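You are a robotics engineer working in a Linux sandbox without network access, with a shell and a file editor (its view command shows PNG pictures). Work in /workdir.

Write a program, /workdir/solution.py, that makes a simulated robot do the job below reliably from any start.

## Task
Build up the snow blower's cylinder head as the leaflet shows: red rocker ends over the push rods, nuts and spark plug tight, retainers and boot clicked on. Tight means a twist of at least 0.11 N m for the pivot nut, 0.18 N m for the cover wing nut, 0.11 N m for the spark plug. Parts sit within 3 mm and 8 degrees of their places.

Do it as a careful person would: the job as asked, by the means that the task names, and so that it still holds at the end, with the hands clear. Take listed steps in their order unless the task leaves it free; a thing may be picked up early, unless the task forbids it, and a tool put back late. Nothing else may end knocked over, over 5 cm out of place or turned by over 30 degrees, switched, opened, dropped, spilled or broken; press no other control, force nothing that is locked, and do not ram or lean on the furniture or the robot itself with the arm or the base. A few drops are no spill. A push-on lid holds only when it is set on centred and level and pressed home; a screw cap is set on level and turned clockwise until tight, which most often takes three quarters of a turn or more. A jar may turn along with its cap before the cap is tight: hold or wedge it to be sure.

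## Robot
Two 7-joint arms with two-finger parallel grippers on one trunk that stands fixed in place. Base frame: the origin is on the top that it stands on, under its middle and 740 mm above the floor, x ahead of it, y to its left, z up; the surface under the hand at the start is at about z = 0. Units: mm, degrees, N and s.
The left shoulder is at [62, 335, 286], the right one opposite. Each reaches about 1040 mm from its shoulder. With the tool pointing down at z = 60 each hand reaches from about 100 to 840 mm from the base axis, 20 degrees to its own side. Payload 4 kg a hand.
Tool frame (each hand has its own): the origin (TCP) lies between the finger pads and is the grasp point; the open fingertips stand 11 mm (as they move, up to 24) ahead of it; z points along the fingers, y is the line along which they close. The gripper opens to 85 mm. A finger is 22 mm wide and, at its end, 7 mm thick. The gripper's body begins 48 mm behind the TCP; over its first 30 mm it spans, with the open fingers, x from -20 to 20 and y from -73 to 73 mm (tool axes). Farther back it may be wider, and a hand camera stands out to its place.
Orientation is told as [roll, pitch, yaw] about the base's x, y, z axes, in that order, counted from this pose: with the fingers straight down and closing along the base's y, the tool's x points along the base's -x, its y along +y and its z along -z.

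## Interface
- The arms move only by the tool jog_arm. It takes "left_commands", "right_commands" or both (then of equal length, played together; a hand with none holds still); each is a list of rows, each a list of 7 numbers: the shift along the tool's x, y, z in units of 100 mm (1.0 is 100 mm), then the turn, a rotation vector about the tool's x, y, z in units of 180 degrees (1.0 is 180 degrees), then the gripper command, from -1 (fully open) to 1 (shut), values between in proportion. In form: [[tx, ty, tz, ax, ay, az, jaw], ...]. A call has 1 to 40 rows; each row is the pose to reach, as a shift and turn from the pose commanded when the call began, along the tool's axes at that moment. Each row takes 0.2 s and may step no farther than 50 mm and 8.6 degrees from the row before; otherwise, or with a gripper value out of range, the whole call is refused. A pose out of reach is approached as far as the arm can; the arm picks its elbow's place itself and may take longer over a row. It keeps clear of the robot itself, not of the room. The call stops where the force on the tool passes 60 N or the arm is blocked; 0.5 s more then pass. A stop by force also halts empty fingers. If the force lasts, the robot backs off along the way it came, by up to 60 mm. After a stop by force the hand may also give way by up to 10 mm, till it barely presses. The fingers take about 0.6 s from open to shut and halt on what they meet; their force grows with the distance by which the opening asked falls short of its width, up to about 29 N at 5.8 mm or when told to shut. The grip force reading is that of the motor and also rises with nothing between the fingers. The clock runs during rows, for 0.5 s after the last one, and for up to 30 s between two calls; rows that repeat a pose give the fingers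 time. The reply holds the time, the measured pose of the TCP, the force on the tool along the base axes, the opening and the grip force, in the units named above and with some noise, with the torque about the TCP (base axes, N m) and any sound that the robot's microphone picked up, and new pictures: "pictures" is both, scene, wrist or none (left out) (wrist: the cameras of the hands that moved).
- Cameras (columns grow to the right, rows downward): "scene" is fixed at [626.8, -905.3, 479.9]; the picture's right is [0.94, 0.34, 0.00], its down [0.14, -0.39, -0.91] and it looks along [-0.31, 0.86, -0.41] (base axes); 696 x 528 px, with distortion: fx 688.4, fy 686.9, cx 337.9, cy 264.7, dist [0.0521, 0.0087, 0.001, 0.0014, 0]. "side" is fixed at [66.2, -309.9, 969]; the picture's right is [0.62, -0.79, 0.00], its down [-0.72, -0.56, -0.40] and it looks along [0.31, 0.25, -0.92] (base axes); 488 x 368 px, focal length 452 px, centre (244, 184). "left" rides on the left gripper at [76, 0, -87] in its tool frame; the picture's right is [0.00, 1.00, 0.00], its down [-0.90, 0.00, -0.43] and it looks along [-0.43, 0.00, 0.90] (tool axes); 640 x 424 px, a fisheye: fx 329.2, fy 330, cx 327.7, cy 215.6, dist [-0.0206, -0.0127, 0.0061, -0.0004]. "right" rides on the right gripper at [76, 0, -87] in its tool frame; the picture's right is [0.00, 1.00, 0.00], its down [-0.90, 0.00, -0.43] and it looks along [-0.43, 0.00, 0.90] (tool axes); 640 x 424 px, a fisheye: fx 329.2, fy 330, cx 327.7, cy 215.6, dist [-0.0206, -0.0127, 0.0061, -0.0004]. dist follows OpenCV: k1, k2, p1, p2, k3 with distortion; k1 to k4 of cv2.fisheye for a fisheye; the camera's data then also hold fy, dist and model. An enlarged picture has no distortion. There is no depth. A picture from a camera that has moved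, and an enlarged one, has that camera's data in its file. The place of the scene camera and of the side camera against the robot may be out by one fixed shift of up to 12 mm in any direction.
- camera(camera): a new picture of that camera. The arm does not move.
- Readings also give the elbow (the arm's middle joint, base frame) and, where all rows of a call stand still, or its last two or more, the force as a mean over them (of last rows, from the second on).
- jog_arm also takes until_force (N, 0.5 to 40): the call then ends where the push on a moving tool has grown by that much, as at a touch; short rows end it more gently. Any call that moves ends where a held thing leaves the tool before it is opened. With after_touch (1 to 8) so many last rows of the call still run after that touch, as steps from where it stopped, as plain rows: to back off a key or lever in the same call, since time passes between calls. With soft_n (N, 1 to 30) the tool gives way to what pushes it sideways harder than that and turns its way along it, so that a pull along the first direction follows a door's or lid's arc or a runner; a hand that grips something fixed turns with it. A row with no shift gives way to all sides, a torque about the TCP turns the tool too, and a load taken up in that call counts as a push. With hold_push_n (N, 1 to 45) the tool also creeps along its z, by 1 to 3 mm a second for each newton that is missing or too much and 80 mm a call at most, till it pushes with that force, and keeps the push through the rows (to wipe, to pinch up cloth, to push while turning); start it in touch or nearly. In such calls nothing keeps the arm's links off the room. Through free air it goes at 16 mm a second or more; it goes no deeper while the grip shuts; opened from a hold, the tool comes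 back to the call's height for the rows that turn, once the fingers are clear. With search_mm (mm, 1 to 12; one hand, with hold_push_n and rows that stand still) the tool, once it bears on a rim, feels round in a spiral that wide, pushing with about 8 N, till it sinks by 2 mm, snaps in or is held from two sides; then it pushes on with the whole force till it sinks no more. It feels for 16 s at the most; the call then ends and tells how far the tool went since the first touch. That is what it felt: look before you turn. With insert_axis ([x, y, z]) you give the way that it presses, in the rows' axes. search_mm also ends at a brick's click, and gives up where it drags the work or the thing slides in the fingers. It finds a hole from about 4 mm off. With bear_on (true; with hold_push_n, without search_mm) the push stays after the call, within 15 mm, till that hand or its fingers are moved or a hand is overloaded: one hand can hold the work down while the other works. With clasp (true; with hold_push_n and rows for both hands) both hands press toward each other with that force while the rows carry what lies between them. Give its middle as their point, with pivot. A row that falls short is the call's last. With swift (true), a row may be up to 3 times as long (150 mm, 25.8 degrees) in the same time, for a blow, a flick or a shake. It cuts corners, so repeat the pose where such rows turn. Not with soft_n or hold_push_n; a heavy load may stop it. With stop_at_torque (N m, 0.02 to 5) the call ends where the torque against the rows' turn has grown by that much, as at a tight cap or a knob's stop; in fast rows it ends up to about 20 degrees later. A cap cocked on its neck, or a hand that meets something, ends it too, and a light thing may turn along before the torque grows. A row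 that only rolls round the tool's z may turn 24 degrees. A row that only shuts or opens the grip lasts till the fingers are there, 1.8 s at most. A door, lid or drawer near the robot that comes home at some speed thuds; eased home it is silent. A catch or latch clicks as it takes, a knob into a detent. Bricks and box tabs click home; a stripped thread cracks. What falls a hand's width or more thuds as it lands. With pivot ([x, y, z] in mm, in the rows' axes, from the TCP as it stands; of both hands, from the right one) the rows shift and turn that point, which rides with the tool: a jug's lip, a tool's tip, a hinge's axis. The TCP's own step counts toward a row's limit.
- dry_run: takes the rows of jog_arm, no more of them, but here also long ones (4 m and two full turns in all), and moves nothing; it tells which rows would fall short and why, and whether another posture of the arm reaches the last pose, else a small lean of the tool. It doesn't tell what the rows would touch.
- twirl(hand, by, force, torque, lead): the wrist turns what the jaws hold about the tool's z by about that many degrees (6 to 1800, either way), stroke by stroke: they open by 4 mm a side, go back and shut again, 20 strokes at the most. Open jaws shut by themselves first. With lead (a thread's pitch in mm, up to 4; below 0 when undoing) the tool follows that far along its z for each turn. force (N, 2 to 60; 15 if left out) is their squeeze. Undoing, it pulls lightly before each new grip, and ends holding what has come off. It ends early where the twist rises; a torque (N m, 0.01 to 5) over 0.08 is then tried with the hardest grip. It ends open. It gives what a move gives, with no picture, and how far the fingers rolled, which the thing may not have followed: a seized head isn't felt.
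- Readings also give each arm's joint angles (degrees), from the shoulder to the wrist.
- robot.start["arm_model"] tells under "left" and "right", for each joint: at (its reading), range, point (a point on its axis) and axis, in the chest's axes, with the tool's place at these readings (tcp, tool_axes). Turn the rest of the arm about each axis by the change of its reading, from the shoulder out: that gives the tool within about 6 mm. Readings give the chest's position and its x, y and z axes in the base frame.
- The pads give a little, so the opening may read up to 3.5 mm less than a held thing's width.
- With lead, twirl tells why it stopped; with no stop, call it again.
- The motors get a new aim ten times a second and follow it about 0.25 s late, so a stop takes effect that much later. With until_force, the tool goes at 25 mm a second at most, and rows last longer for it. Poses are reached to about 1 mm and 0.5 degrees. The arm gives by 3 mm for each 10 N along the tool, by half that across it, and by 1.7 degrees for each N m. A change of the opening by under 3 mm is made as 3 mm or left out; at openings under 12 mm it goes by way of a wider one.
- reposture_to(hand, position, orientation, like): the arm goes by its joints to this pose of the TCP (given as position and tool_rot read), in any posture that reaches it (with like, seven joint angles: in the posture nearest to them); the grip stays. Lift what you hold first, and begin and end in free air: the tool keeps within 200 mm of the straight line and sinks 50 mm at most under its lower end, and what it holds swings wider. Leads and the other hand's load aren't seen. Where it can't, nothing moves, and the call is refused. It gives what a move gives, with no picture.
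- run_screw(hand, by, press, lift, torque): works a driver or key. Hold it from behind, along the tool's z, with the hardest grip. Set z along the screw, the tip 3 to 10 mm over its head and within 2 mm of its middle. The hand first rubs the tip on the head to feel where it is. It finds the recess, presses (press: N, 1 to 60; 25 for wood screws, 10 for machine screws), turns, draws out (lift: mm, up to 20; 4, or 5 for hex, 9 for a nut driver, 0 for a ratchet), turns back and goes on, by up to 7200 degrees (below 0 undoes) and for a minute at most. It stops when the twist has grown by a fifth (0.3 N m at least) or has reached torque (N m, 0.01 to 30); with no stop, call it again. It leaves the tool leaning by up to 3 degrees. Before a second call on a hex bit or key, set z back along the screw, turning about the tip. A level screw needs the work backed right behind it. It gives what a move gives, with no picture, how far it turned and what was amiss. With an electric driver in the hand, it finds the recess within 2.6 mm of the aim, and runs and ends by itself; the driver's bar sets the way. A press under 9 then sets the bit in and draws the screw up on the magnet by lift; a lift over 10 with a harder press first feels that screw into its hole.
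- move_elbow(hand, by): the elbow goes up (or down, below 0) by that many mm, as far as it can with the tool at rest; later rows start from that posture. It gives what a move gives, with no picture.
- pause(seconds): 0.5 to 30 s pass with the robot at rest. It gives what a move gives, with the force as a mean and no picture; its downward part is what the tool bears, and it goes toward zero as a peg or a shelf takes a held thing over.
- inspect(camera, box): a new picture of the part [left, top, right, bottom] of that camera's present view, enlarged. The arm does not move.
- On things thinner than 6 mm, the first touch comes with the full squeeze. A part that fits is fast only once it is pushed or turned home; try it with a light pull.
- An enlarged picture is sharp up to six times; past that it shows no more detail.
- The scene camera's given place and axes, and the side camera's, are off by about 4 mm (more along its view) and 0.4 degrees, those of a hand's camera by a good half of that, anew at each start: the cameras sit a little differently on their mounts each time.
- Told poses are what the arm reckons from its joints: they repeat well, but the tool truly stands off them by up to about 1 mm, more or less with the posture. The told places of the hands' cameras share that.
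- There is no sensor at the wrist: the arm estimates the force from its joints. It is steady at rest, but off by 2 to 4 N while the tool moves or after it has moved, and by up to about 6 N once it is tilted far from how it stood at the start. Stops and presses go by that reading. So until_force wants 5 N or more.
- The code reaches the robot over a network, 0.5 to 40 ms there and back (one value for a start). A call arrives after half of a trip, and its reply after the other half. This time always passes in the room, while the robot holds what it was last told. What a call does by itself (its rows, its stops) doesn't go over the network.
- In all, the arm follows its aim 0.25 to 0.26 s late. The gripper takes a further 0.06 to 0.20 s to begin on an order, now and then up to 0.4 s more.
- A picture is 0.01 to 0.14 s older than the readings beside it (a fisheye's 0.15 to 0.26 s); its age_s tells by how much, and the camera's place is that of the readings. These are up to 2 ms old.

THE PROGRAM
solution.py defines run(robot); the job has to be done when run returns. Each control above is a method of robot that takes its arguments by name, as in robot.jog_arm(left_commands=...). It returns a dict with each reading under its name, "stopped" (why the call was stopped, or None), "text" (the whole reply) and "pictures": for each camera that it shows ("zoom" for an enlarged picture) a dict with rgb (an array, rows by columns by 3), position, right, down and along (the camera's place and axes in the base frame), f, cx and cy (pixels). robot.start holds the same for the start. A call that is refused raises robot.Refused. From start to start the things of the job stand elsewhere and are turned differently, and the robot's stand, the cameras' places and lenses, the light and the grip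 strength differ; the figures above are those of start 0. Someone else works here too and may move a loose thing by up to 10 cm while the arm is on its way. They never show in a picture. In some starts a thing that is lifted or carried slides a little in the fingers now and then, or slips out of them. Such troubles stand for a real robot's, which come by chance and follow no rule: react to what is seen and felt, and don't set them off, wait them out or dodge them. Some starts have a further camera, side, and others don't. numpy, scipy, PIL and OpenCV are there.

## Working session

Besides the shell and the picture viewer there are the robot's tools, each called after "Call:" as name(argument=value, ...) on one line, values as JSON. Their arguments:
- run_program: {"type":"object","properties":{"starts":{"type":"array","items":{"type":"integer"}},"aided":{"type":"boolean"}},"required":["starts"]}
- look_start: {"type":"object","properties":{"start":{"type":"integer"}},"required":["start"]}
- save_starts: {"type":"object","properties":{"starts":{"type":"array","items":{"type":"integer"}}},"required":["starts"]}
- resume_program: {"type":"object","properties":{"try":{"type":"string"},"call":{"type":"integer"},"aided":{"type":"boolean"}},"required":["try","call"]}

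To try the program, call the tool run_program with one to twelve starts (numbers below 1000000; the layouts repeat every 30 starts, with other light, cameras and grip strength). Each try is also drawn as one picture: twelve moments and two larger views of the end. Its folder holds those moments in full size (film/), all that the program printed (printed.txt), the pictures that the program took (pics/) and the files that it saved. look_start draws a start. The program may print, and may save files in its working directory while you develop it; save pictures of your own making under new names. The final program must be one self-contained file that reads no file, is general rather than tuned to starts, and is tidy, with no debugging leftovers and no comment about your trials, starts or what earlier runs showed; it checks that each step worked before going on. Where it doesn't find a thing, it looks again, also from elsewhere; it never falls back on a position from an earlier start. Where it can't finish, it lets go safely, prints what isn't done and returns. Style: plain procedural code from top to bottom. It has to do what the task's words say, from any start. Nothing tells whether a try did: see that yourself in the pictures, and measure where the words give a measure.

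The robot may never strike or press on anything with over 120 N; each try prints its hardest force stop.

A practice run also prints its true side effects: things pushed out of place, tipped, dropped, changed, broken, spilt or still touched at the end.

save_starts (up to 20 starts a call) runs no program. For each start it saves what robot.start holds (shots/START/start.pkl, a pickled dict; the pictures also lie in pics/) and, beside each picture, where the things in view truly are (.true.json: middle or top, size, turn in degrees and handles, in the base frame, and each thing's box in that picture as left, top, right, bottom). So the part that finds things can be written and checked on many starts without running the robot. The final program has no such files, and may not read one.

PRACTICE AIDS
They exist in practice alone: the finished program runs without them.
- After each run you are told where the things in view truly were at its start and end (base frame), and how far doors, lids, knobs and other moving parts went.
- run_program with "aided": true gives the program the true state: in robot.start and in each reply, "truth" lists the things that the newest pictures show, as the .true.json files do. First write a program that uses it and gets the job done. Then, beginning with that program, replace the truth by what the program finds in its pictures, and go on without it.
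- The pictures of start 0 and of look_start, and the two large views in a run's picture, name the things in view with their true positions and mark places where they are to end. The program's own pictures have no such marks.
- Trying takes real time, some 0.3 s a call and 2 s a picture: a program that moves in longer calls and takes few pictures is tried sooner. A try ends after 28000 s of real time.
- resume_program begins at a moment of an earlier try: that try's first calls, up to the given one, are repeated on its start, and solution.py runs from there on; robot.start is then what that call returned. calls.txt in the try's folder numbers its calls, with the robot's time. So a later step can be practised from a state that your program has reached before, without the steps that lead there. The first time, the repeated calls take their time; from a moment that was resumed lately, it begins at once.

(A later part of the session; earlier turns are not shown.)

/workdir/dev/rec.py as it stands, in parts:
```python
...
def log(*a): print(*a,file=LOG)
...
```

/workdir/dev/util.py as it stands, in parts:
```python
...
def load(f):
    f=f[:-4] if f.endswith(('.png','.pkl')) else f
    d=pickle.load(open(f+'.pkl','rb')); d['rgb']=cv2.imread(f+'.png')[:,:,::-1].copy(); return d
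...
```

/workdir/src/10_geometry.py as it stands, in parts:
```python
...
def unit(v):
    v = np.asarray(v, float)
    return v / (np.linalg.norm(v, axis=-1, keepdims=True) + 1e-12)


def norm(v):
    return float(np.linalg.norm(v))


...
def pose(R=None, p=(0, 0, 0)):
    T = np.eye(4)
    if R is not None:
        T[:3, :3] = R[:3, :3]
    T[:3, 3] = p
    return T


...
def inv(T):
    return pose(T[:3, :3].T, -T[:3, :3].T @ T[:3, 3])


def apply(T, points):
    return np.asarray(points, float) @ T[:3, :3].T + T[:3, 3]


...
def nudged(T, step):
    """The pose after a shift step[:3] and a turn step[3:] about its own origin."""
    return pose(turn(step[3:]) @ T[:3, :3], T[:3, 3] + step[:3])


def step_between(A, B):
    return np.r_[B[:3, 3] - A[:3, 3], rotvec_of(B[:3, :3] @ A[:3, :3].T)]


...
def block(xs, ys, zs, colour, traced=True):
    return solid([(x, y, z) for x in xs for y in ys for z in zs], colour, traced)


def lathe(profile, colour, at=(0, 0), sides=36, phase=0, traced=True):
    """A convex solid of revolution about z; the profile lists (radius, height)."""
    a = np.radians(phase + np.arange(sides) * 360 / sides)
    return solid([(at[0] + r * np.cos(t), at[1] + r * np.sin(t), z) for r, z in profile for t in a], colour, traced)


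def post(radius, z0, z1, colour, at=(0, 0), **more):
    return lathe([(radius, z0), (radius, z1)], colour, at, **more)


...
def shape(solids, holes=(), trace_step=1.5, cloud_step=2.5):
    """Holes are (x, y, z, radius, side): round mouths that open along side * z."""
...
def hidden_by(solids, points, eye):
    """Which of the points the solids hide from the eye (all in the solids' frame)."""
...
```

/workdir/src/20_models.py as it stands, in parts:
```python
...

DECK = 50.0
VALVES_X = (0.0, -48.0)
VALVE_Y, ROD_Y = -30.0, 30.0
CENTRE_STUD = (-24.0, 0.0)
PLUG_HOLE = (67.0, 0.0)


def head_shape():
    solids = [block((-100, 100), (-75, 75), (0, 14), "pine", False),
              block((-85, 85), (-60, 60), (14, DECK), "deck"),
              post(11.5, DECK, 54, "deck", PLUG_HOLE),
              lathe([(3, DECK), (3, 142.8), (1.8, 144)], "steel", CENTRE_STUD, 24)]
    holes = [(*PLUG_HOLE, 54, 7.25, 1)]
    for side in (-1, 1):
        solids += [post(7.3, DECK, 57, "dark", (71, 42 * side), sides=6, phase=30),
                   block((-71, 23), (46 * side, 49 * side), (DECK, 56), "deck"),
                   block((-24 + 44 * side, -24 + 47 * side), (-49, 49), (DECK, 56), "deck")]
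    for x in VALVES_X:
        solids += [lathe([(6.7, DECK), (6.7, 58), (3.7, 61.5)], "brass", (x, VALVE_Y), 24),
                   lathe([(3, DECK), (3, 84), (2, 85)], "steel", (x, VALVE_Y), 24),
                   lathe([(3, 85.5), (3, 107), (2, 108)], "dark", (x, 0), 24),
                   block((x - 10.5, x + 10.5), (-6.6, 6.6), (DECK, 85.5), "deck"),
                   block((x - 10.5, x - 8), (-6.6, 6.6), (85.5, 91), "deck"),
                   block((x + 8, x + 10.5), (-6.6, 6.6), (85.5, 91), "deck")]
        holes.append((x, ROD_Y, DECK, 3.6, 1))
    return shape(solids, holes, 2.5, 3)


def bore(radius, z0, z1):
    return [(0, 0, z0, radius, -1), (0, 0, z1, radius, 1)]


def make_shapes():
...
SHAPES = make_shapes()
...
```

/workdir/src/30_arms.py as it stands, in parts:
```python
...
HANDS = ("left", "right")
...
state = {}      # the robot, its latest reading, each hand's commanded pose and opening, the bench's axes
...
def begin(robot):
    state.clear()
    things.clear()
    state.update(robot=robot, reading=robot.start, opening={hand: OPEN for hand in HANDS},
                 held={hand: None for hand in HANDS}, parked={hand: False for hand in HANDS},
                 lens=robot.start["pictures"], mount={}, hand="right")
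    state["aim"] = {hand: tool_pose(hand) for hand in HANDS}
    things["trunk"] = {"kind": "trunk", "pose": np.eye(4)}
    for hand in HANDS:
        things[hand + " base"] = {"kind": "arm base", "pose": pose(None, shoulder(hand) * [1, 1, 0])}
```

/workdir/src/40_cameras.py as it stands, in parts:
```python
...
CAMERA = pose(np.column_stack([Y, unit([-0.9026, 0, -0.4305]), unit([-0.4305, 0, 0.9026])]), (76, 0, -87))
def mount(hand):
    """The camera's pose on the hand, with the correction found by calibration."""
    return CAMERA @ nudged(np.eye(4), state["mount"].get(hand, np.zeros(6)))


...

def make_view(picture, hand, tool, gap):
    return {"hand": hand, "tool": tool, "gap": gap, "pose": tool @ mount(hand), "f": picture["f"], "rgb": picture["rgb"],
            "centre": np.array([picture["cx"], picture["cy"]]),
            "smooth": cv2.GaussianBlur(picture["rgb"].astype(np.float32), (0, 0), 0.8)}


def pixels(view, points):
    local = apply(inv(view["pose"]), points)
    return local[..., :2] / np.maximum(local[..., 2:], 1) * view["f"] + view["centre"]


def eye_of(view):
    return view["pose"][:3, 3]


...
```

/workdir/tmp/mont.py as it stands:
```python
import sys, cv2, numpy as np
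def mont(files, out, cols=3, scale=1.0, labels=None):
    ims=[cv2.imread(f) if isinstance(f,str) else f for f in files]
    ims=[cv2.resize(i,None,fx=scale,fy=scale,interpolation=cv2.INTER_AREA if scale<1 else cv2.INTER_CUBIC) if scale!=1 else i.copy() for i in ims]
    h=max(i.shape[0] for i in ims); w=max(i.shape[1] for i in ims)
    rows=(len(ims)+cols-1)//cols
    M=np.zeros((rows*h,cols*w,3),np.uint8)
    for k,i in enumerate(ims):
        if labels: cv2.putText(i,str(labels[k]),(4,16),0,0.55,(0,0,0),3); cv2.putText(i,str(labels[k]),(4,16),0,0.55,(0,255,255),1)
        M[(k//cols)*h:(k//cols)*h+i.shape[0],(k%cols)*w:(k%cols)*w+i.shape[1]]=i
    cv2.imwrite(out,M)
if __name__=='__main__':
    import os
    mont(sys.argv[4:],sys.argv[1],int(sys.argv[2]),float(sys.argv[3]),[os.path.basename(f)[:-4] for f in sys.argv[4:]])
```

```bash
cd /workdir && cat > src/50_fitting.py <<'E'


# --------------------------------------------------------------------------------------
# Fitting a shape's edges to the edges in views
# --------------------------------------------------------------------------------------


def outline(form, T, view, covers=()):
    """Indices of the shape's edge points that the view shows. Covers are (solids, pose) that may hide them."""
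    eye = apply(inv(T), eye_of(view))
    first, second = [((eye - form["points"]) * form[side]).sum(axis=1) > 0 for side in ("n1", "n2")]
    shown = np.flatnonzero((first != second) | (first & form["sharp"]))
    at = pixels(view, apply(T, form["points"][shown]))
    shown = shown[((at > 3) & (at < np.array(view["rgb"].shape[1::-1]) - 4)).all(axis=1)]
    for solids, place in [(form["solids"], T), *covers]:
        to_cover = inv(place)
        shown = shown[~hidden_by(solids, apply(to_cover @ T, form["points"][shown]), apply(to_cover, eye_of(view)))]
    return shown


def edge_evidence(form, T, view, reach, covers=()):
    """For each shown edge point, the strength and offset of the picture's edges across it."""
    shown = outline(form, T, view, covers)
    points = apply(T, form["points"][shown])
    at = pixels(view, points)
    along = unit(pixels(view, points + 0.01 * form["along"][shown] @ T[:3, :3].T) - at)
    across = along[:, ::-1] * (-1, 1)
    steps = np.arange(-reach - 2, reach + 3)
    profile = np.zeros((len(shown), len(steps), 3), np.float32)
    for aside in (-2, 0, 2) if len(shown) else ():
        probes = (at + aside * along)[:, None] + steps[:, None] * across[:, None]
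        profile += cv2.remap(view["smooth"], probes.astype(np.float32), None, cv2.INTER_LINEAR,
                             borderMode=cv2.BORDER_REPLICATE) / 3
    slope = np.linalg.norm(profile[:, 2:] - profile[:, :-2], axis=2) / (profile.mean(axis=(1, 2))[:, None] + 20)
    before, here, after = slope[:, :-2], slope[:, 1:-1], slope[:, 2:]
    return {"points": points, "across": across, "weight": form["weight"][shown], "shown": shown,
            "strength": np.where((here > before) & (here >= after), here ** 2 / (here ** 2 + 0.12 ** 2), 0),
            "offset": steps[2:-2] + np.clip(0.5 * (before - after) / np.minimum(before - 2 * here + after, -1e-9), -0.5, 0.5)}


def edge_motion(view, evidence):
    """How the edge points move across their edges per mm that they move in the camera's axes, and their places."""
    local = apply(inv(view["pose"]), evidence["points"])
    across = evidence["across"]
    return np.c_[across, -(across * local[:, :2]).sum(axis=1) / local[:, 2]] * view["f"] / local[:, 2:], local


def pose_slopes(view, evidence, origin):
    slopes = edge_motion(view, evidence)[0] @ view["pose"][:3, :3].T
    return np.c_[slopes, np.radians(np.cross(evidence["points"] - origin, slopes))]


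def camera_slopes(view, evidence):
    slopes, local = edge_motion(view, evidence)
    return np.c_[-slopes, -np.radians(np.cross(local, slopes)), -slopes[:, 2] * local[:, 2] / 100]


def settle(slopes, evidence, reach, firmness, pull):
    """The step that lays the edge points on the picture's edges, with the prior (firmness, pull)."""
    strength, offset, weight = [np.concatenate([e[key] for e in evidence]) for key in ("strength", "offset", "weight")]
    step = np.zeros(slopes.shape[1])
    for width in np.geomspace(reach / 2, max(0.8, reach / 8), 8):
        match = strength * np.exp(-0.5 * ((offset - (slopes @ step)[:, None]) / width) ** 2)
        total = match.sum(axis=1) + 1e-9
        trust = 0.2 * weight * total / (total + 0.25) / width ** 2
        step = np.linalg.solve(slopes.T @ (slopes * trust[:, None]) + firmness,
                               slopes.T @ (trust * (match * offset).sum(axis=1) / total) + firmness @ pull)
    return step


def firmness_of(spread, axes=np.eye(3)):
    """The prior for a pose that may be off by this spread of shift and turn along the axes."""
    both = np.kron(np.eye(2), axes[:3, :3])
    return both @ np.diag(np.array(spread, float) ** -2) @ both.T


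def refine(form, T, views, firmness, reaches=(16, 8, 4), covers=(), guess=None):
    """Moves the pose until the shape's edges lie on the edges in the views."""
    guess = T if guess is None else guess
    for reach in reaches:
        evidence = [edge_evidence(form, T, view, reach, covers) for view in views]
        slopes = np.concatenate([pose_slopes(view, e, T[:3, 3]) for view, e in zip(views, evidence)])
        T = nudged(T, settle(slopes, evidence, reach, firmness, step_between(T, guess)))
    return T


def edge_match(form, T, views, covers=(), width=1.5):
    """The share of the shape's shown edges that the views confirm."""
    confirmed = total = 0
    for view in views:
        e = edge_evidence(form, T, view, int(3 * width), covers)
        confirmed += e["weight"] @ (e["strength"] * np.exp(-0.5 * (e["offset"] / width) ** 2)).max(axis=1)
        total += e["weight"].sum()
    return float(confirmed / (total + 3))


def calibrate(hand, T, views, covers=(), lens=1.0):
    """Finds the error of the hand camera's mount and focal length from views of the head. Gives the head's pose."""
    guess, slack = T, np.zeros((len(views), 6))
    firmness = np.diag(np.r_[10, 10, 0.3, 0.06, 0.06, 5, 2, 2, 2.5, 0.2, 0.2, 0.2, lens,
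                             np.tile([0.25] * 3 + [0.04] * 3, len(views))] ** -2)
    for reach in (16, 10, 6, 4, 4):
        posed = [aligned(view, extra) for view, extra in zip(views, slack)]
        evidence = [edge_evidence(SHAPES["head"], T, view, reach, covers) for view in posed]
        rows = []
        for i, (view, e) in enumerate(zip(posed, evidence)):
            own = camera_slopes(view, e)
            rows.append(np.c_[pose_slopes(view, e, T[:3, 3]), own, np.kron(np.eye(len(views))[i], own[:, :6])])
        step = settle(np.concatenate(rows), evidence, reach, firmness,
                      np.r_[step_between(T, guess), -state["mount"][hand], -slack.ravel()])
        T = nudged(T, step[:6])
        state["mount"][hand] = state["mount"][hand] + step[6:13]
        slack += step[13:].reshape(-1, 6)
    state["slack"] = slack
    return T
E
python3 - <<'E'
s=open('/workdir/src/40_cameras.py').read()
s=s.replace('''    return CAMERA @ nudged(np.eye(4), state["mount"].get(hand, np.zeros(6)))''','''    return CAMERA @ nudged(np.eye(4), state["mount"][hand][:6])''')
old=s[s.index('def make_view'):s.index('def pixels')]
new='''def make_view(picture, hand, tool, gap):
    return aligned({"hand": hand, "tool": tool, "gap": gap, "told f": picture["f"], "rgb": picture["rgb"],
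                    "centre": np.array([picture["cx"], picture["cy"]]),
                    "smooth": cv2.GaussianBlur(picture["rgb"].astype(np.float32), (0, 0), 0.8)})


def aligned(view, slack=np.zeros(6)):
    """The view with its camera's pose and focal length as the latest calibration has them."""
    return {**view, "pose": view["tool"] @ mount(view["hand"]) @ nudged(np.eye(4), slack),
            "f": view["told f"] * (1 + state["mount"][view["hand"]][6] / 100)}


'''
s=s.replace(old,new)
open('/workdir/src/40_cameras.py','w').write(s)
s=open('/workdir/src/30_arms.py').read()
s=s.replace('mount={}, hand="right")','mount={hand: np.zeros(7) for hand in HANDS}, hand="right")')
open('/workdir/src/30_arms.py','w').write(s)
s=open('/workdir/src/20_models.py').read()
old=s[s.index('DECK = 50'):s.index('def bore')]
new='''DECK = 50.0
VALVES_X = (0.0, -48.0)
VALVE_Y, ROD_Y = -30.0, 30.0
CENTRE_STUD = (-24.0, 0.0)
PLUG_HOLE = (66.0, 0.0)
STEM_TOP, SEAT, STUD_TOP, CENTRE_STUD_TOP, BOSS_TOP = 84.0, 85.0, 107.2, 142.6, 54.0


def head_shape():
    solids = [block((-100, 100), (-75, 75), (0, 16.3), "pine"),
              block((-84, 84), (-57, 57), (16.3, DECK), "deck"),
              block((-83.8, 83.8), (-60.7, 60.7), (44.5, 46.4), "deck"),
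              block((-83, 83), (-60, 60), (20, 45), "deck", False),
              post(11.5, DECK, BOSS_TOP, "deck", PLUG_HOLE),
              lathe([(3, DECK), (3, CENTRE_STUD_TOP - 1.2), (1.8, CENTRE_STUD_TOP)], "steel", CENTRE_STUD, 24)]
    holes = [(*PLUG_HOLE, BOSS_TOP, 7.2, 1)]
    for side in (-1, 1):
        solids += [post(7.4, DECK, 55.2, "dark", (70, 42 * side), sides=6, phase=30),
                   block((-70.5, 22.5), (46.6 * side, 48.5 * side), (DECK, 55.3), "deck"),
                   block((-24 + 44.6 * side, -24 + 46.5 * side), (-46.6, 46.6), (DECK, 55.3), "deck")]
    for x in VALVES_X:
        solids += [lathe([(6.7, DECK), (6.7, 57.6), (3.1, 60.2)], "brass", (x, VALVE_Y), 24),
                   lathe([(2.95, DECK), (2.95, STEM_TOP - 1), (2, STEM_TOP)], "steel", (x, VALVE_Y), 24),
                   lathe([(2.95, SEAT), (2.95, STUD_TOP - 1), (2, STUD_TOP)], "dark", (x, 0), 24),
                   block((x - 10.5, x + 10.5), (-6.65, 6.65), (DECK, SEAT), "deck"),
                   block((x - 10.5, x - 8.7), (-6.65, 6.65), (SEAT, 90.1), "deck"),
                   block((x + 8.7, x + 10.5), (-6.65, 6.65), (SEAT, 90.1), "deck")]
        holes.append((x, ROD_Y, DECK, 3.5, 1))
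    return shape(solids, holes, 2.5, 3)


'''
s=s.replace(old,new)
open('/workdir/src/20_models.py','w').write(s)
E
cat > dev/off.py <<'E'
"""offline: the solution's code with recorded views"""
import sys,glob,pickle,os,time; sys.path.insert(0,'/workdir/tmp')
from mont import mont
for _f in sorted(glob.glob('/workdir/src/*.py')): exec(compile(open(_f).read(),_f,'exec'))
np.set_printoptions(precision=2,suppress=True,linewidth=200)
RUNS=sorted(glob.glob('/workdir/runs/008_*'),key=lambda r:int(r.split('start')[1]))
def metas(run):
    out=[]
    for f in sorted(glob.glob(run+'/v*.pkl')):
        d=pickle.load(open(f,'rb')); d['file']=f[:-4]; out.append(d)
    return out
def reset(): state['mount']={h:np.zeros(7) for h in HANDS}
reset()
def loadview(d):
    if isinstance(d,str): d={**pickle.load(open(d+'.pkl','rb')),'file':d}
    v=make_view({**d['pic'],'rgb':cv2.imread(d['file']+'.png')[:,:,::-1].copy()},d['hand'],d['tool'],d['gap']); v['file']=d['file']; v['tag']=d['tag']; return v
def overlay(items,v,k=1,covers=(),crop=None):
    im=cv2.resize(v['rgb'][:,:,::-1],None,fx=k,fy=k,interpolation=cv2.INTER_CUBIC)
    for j,(sh,T) in enumerate(items):
        if isinstance(sh,str): sh=SHAPES[sh]
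        for p in pixels(v,apply(T,sh['points'][outline(sh,T,v,covers)])): cv2.circle(im,tuple(np.round(((p+.5)*k-.5)*8).astype(int).tolist()),7,(0,255,0),-1,cv2.LINE_AA,3)
    if crop: m=im.shape[0]//2; c=int(m*crop); im=im[m-c:m+c,im.shape[1]//2-c:im.shape[1]//2+c]
    return im
E
cat > dev/t.py <<'E'
from off import *
for r in RUNS:
    M=metas(r); T0=[d for d in M if d['tag']=='calib'][0]['things']['head']['pose']; out=''
    for h in HANDS:
        reset(); V=[loadview(d) for d in M if d['hand']==h and d['tag'] in('calib','zone small board','zone large board')]
        t=time.time(); T=calibrate(h,T0,V); out+=' %s %s %.2f'%(state['mount'][h],step_between(T0,T)[[0,1,2,5]],np.sqrt((state['slack'][:,:3]**2).mean()))
    print(r[-3:],out)
E
cd dev && python3 t.py
```

```text
rt0  [ 2.31 -0.41  0.37 -0.01  0.17  0.11  0.5 ] [-0.58  0.3   0.64 -0.03] 0.21 [0.03 0.68 3.74 0.16 0.18 0.13 0.37] [-0.34  0.13  0.42  0.04] 0.18
rt1  [ 0.56 -1.06  4.39 -0.07  0.12  0.01  0.67] [ 0.08 -0.31  0.51  0.49] 0.26 [1.99 0.46 7.74 0.21 0.26 0.07 0.08] [ 0.39 -0.46  0.92  0.41] 0.17
rt4  [ 0.28 -0.75 -1.4  -0.   -0.05 -0.08  0.2 ] [-0.09 -0.45  0.29 -0.57] 0.14 [-1.95  0.    0.91 -0.17 -0.01  0.11  0.07] [-0.27  0.12  0.56 -0.33] 0.17
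rt5  [ 0.85 -1.91 -0.8   0.07  0.21 -0.13  0.09] [-0.37  0.5   0.53 -0.03] 0.20 [-0.08  0.12 -0.58  0.16  0.02 -0.19  0.63] [-1.39  0.38  0.81  0.1 ] 0.22
rt6  [-0.62  2.25 -1.38 -0.04  0.25  0.02  0.42] [-0.37 -0.68  0.29 -0.24] 0.38 [ 0.71 -2.89  3.75 -0.14 -0.04  0.18  0.2 ] [-0.17 -0.57  0.67 -0.09] 0.15
rt8  [1.79 1.78 1.6  0.13 0.05 0.12 0.51] [0.85 0.93 0.28 0.47] 0.14 [ 2.09 -1.18  1.94  0.04 -0.04  0.16  0.08] [0.87 0.85 0.24 0.53] 0.14
t10  [ 1.81 -0.02 -3.53  0.16 -0.11  0.03  0.24] [ 0.12 -0.03  0.25 -0.53] 0.17 [-0.69 -1.41 -2.08  0.07  0.17 -0.14  0.36] [-0.35 -0.19  0.71 -0.28] 0.21
t14  [-2.57  0.41  2.    0.05 -0.07 -0.01  0.77] [0.22 1.03 0.37 0.11] 0.22 [-2.27  2.75  2.11  0.23  0.04 -0.22  0.25] [-0.73  0.53  0.37  0.14] 0.18
t17  [ 0.3  -0.57 -0.74  0.04  0.18  0.04  0.25] [0.5  0.11 0.51 0.04] 0.20 [-0.06  0.08 -2.36  0.06  0.08 -0.11  0.56] [ 0.2   0.55  0.36 -0.09] 0.16
t20  [-0.63  0.22 -1.63  0.22 -0.23  0.04  0.75] [-0.86  0.54  0.1  -0.67] 0.14 [ 0.51  0.51  0.63 -0.21  0.18 -0.04  0.14] [-0.02  1.05  0.56 -0.26] 0.17
t22  [-1.4  -0.16  4.44  0.07  0.05  0.11  0.33] [-0.44 -0.21  0.29  0.03] 0.18 [-0.22  1.07  6.95 -0.06  0.07 -0.07 -0.14] [ 0.87 -0.16  0.6   0.36] 0.14
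t23  [-0.27 -1.91 -2.81  0.04 -0.22  0.04 -0.06] [-0.61  0.81  0.46 -0.03] 0.23 [-1.02  0.95  0.05  0.35  0.47 -0.05  0.27] [-0.32  0.43  0.59 -0.03] 0.14
```

```bash
cd /workdir/dev && cat > t.py <<'E'
from off import *
import inspect
src=open('/workdir/src/50_fitting.py').read().replace("10, 10, 0.3, 0.06","10, 10, 5, 0.06"); exec(src)
for lens,tags in((1.0,('calib','zone small board','zone large board')),(0.001,('calib','zone small board','zone large board')),(0.001,('calib',))):
  A=[]
  for r in RUNS:
    M=metas(r); T0=[d for d in M if d['tag']=='calib'][0]['things']['head']['pose']
    for h in HANDS:
        reset(); V=[loadview(d) for d in M if d['hand']==h and d['tag'] in tags]
        T=calibrate(h,T0,V,lens=lens); A.append(np.r_[state['mount'][h],step_between(T0,T)])
  A=np.array(A); print(lens,len(tags),'mean',A.mean(0),'\n   sd',A.std(0),'\n  L-R sd',(A[::2]-A[1::2]).std(0), (A[::2]-A[1::2]).mean(0)[7:]); print(A[:,9])
E
python3 t.py
```

```text
1.0 3 mean [ 0.05  0.6  -0.06  0.07  0.08 -0.01  0.27 -0.12  0.21  1.84 -0.   -0.01 -0.  ] 
   sd [1.32 1.31 2.93 0.13 0.15 0.11 0.24 0.53 0.5  0.54 0.04 0.03 0.32] 
  L-R sd [1.43 2.34 1.94 0.21 0.26 0.13 0.38 0.65 0.37 0.61 0.04 0.04 0.15] [-0.01  0.16  0.29 -0.04 -0.01 -0.06]
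[2.35 1.18 2.72 2.5  1.29 1.61 2.31 2.3  2.85 2.06 2.03 0.69 1.67 2.11 1.66 1.06 1.71 1.29 1.01 1.83 2.15 2.06 2.07 1.69]
0.001 3 mean [ 0.05  0.58  0.63  0.06  0.08 -0.01  0.   -0.12  0.21  1.92 -0.   -0.01 -0.  ] 
   sd [1.31 1.31 2.88 0.13 0.16 0.11 0.   0.53 0.5  0.54 0.04 0.03 0.32] 
  L-R sd [1.42 2.34 1.84 0.21 0.26 0.13 0.   0.65 0.36 0.61 0.04 0.04 0.15] [ 0.    0.14  0.38 -0.04 -0.01 -0.07]
[2.48 1.22 2.88 2.51 1.34 1.62 2.31 2.37 2.93 2.07 2.28 0.69 1.77 2.17 1.87 1.09 1.72 1.38 1.49 1.84 2.23 2.04 2.02 1.72]
0.001 1 mean [ 0.1   0.68  0.63  0.08  0.05  0.02  0.   -0.08  0.16  2.04 -0.   -0.01 -0.04] 
   sd [1.24 1.27 2.41 0.13 0.14 0.1  0.   0.52 0.56 1.3  0.04 0.03 0.32] 
  L-R sd [1.31 1.84 1.71 0.19 0.22 0.14 0.   0.61 0.45 1.38 0.04 0.04 0.2 ] [-0.11  0.19 -0.81 -0.02  0.01 -0.01]
[ 2.04  1.91  3.7   5.11  1.33  1.62  2.13  2.18  1.96  4.91  0.87  1.12 -1.28  2.67  1.9   0.75  1.48  2.17  1.32  1.54  2.18  3.7   2.06  1.7 ]
```

```bash
cd /workdir && python3 - <<'E'
s=open('src/20_models.py').read()
s=s.replace("DECK = 50.0","DECK = 52.0").replace("84.0, 85.0, 107.2, 142.6, 54.0","86.0, 86.9, 109.1, 144.4, 56.0").replace("(0, 16.3)","(0, 18.3)").replace("(16.3, DECK)","(18.3, DECK)").replace("(44.5, 46.4)","(46.5, 48.4)").replace("(20, 45)","(22, 47)").replace("DECK, 55.2","DECK, 57.2").replace("DECK, 55.3","DECK, 57.3").replace("(6.7, 57.6), (3.1, 60.2)","(6.7, 59.6), (3.1, 62.2)").replace("90.1","92.1")
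open('src/20_models.py','w').write(s)
s=open('src/50_fitting.py').read()
s=s.replace(", -slopes[:, 2] * local[:, 2] / 100]","]").replace(", lens=1.0","").replace("mount and focal length","mount").replace("2, 2, 2.5, 0.2, 0.2, 0.2, lens,","1.8, 1.8, 3.5, 0.2, 0.2, 0.2,").replace("own[:, :6]","own").replace("step[6:13]","step[6:12]").replace("step[13:]","step[12:]")
open('src/50_fitting.py','w').write(s)
s=open('src/40_cameras.py').read()
s=s.replace('state["mount"][hand][:6]','state["mount"][hand]').replace('"told f": picture','"f": picture').replace(''',
            "f": view["told f"] * (1 + state["mount"][view["hand"]][6] / 100)}''','}').replace("pose and focal length as the latest calibration has them","pose as the latest calibration has it")
open('src/40_cameras.py','w').write(s)
E
sed -i 's/np.zeros(7)/np.zeros(6)/' src/30_arms.py dev/off.py
cd dev && cat > t.py <<'E'
from off import *
cal={}
def col(v,P):
    uv=pixels(v,P).round().astype(int); ok=((uv>0)&(uv<np.array(v['rgb'].shape[1::-1])-1)).all(1); c=v['smooth'][uv[ok,1],uv[ok,0]]; return c
f=lambda c:np.r_[np.median(c[:,1]),100*np.median(np.log(c[:,0]/c[:,1])),100*np.median(np.log(c[:,1]/c[:,2]))].round().astype(int)
g=np.array([(x,y,0) for x in np.linspace(-1,1,30) for y in np.linspace(-1,1,30)])
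for r in RUNS:
    M=metas(r); th=[d for d in M if d['tag']=='calib'][0]['things']; T0=th['head']['pose']; reset(); out=''
    for h in HANDS:
        V=[loadview(d) for d in M if d['hand']==h and d['tag'] in('calib','zone small board','zone large board')]
        T=calibrate(h,T0,V); cal[r,h]=(state['mount'][h],T)
        deck=[col(v,apply(T,g*[80,55,0]+[0,0,52])) for v in V[:4]]; board=np.concatenate([col(v,apply(th['small board']['pose'],g*[90,75,0]+[0,0,12])) for v in V[4:6]])
        ring=g[np.abs(g).max(1)>.75]; table=np.concatenate([col(v,apply(th['small board']['pose'],ring*[150,130,0])) for v in V[4:6]])
        out+=' | deck %s %s board %s table %s'%(f(np.concatenate(deck)),[int(np.median(d[:,1])) for d in deck],f(board),f(table))
    print(r[-3:],out)
pickle.dump(cal,open('cal.pkl','wb'))
E
python3 t.py
```

```text
rt0  | deck [197   0   8] [245, 193, 235, 180] board [150  29  46] table [203  16  40] | deck [167   3   9] [163, 163, 179, 208] board [128  32  47] table [172  20  41]
rt1  | deck [174   3   5] [212, 185, 207, 157] board [118  34  43] table [164  21  38] | deck [149   2   4] [158, 142, 146, 188] board [108  33  42] table [148  19  36]
rt4  | deck [186  -7  -1] [233, 175, 242, 166] board [136  22  33] table [182  10  29] | deck [152   2   6] [152, 143, 153, 190] board [109  32  45] table [147  19  38]
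rt5  | deck [168   7  10] [158, 202, 168, 166] board [103  39  49] table [149  24  44] | deck [154   7  15] [146, 151, 156, 208] board [106  38  53] table [152  24  48]
rt6  | deck [148  -1   2] [161, 150, 140, 142] board [95 30 39] table [137  16  35] | deck [153   4   5] [172, 146, 141, 165] board [98 35 40] table [141  22  37]
rt8  | deck [180   1   3] [211, 192, 177, 166] board [128  30  40] table [179  18  34] | deck [89  0  3] [89, 83, 92, 100] board [58 31 44] table [81 18 37]
t10  | deck [146   5   5] [172, 168, 141, 131] board [100  37  43] table [131  23  39] | deck [135   4   5] [134, 127, 139, 168] board [89 37 43] table [118  23  39]
t14  | deck [160   4   4] [181, 158, 174, 150] board [94 36 43] table [137  21  38] | deck [145   4   4] [142, 141, 149, 172] board [101  35  41] table [146  21  37]
t17  | deck [184   7   4] [239, 164, 195, 194] board [134  37  41] table [189  24  36] | deck [162   4   4] [142, 177, 169, 203] board [118  34  41] table [167  21  36]
t20  | deck [150   8   7] [181, 178, 140, 137] board [105  40  45] table [150  26  41] | deck [135   1   4] [132, 125, 153, 166] board [96 32 40] table [138  18  37]
t22  | deck [169  -1   4] [193, 187, 172, 151] board [108  31  42] table [155  17  37] | deck [146   4   5] [179, 123, 148, 169] board [106  34  41] table [152  20  37]
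t23  | deck [171  13   8] [215, 160, 191, 159] board [111  44  45] table [159  31  41] | deck [177   1   1] [171, 172, 181, 215] board [124  31  37] table [178  18  33]
```

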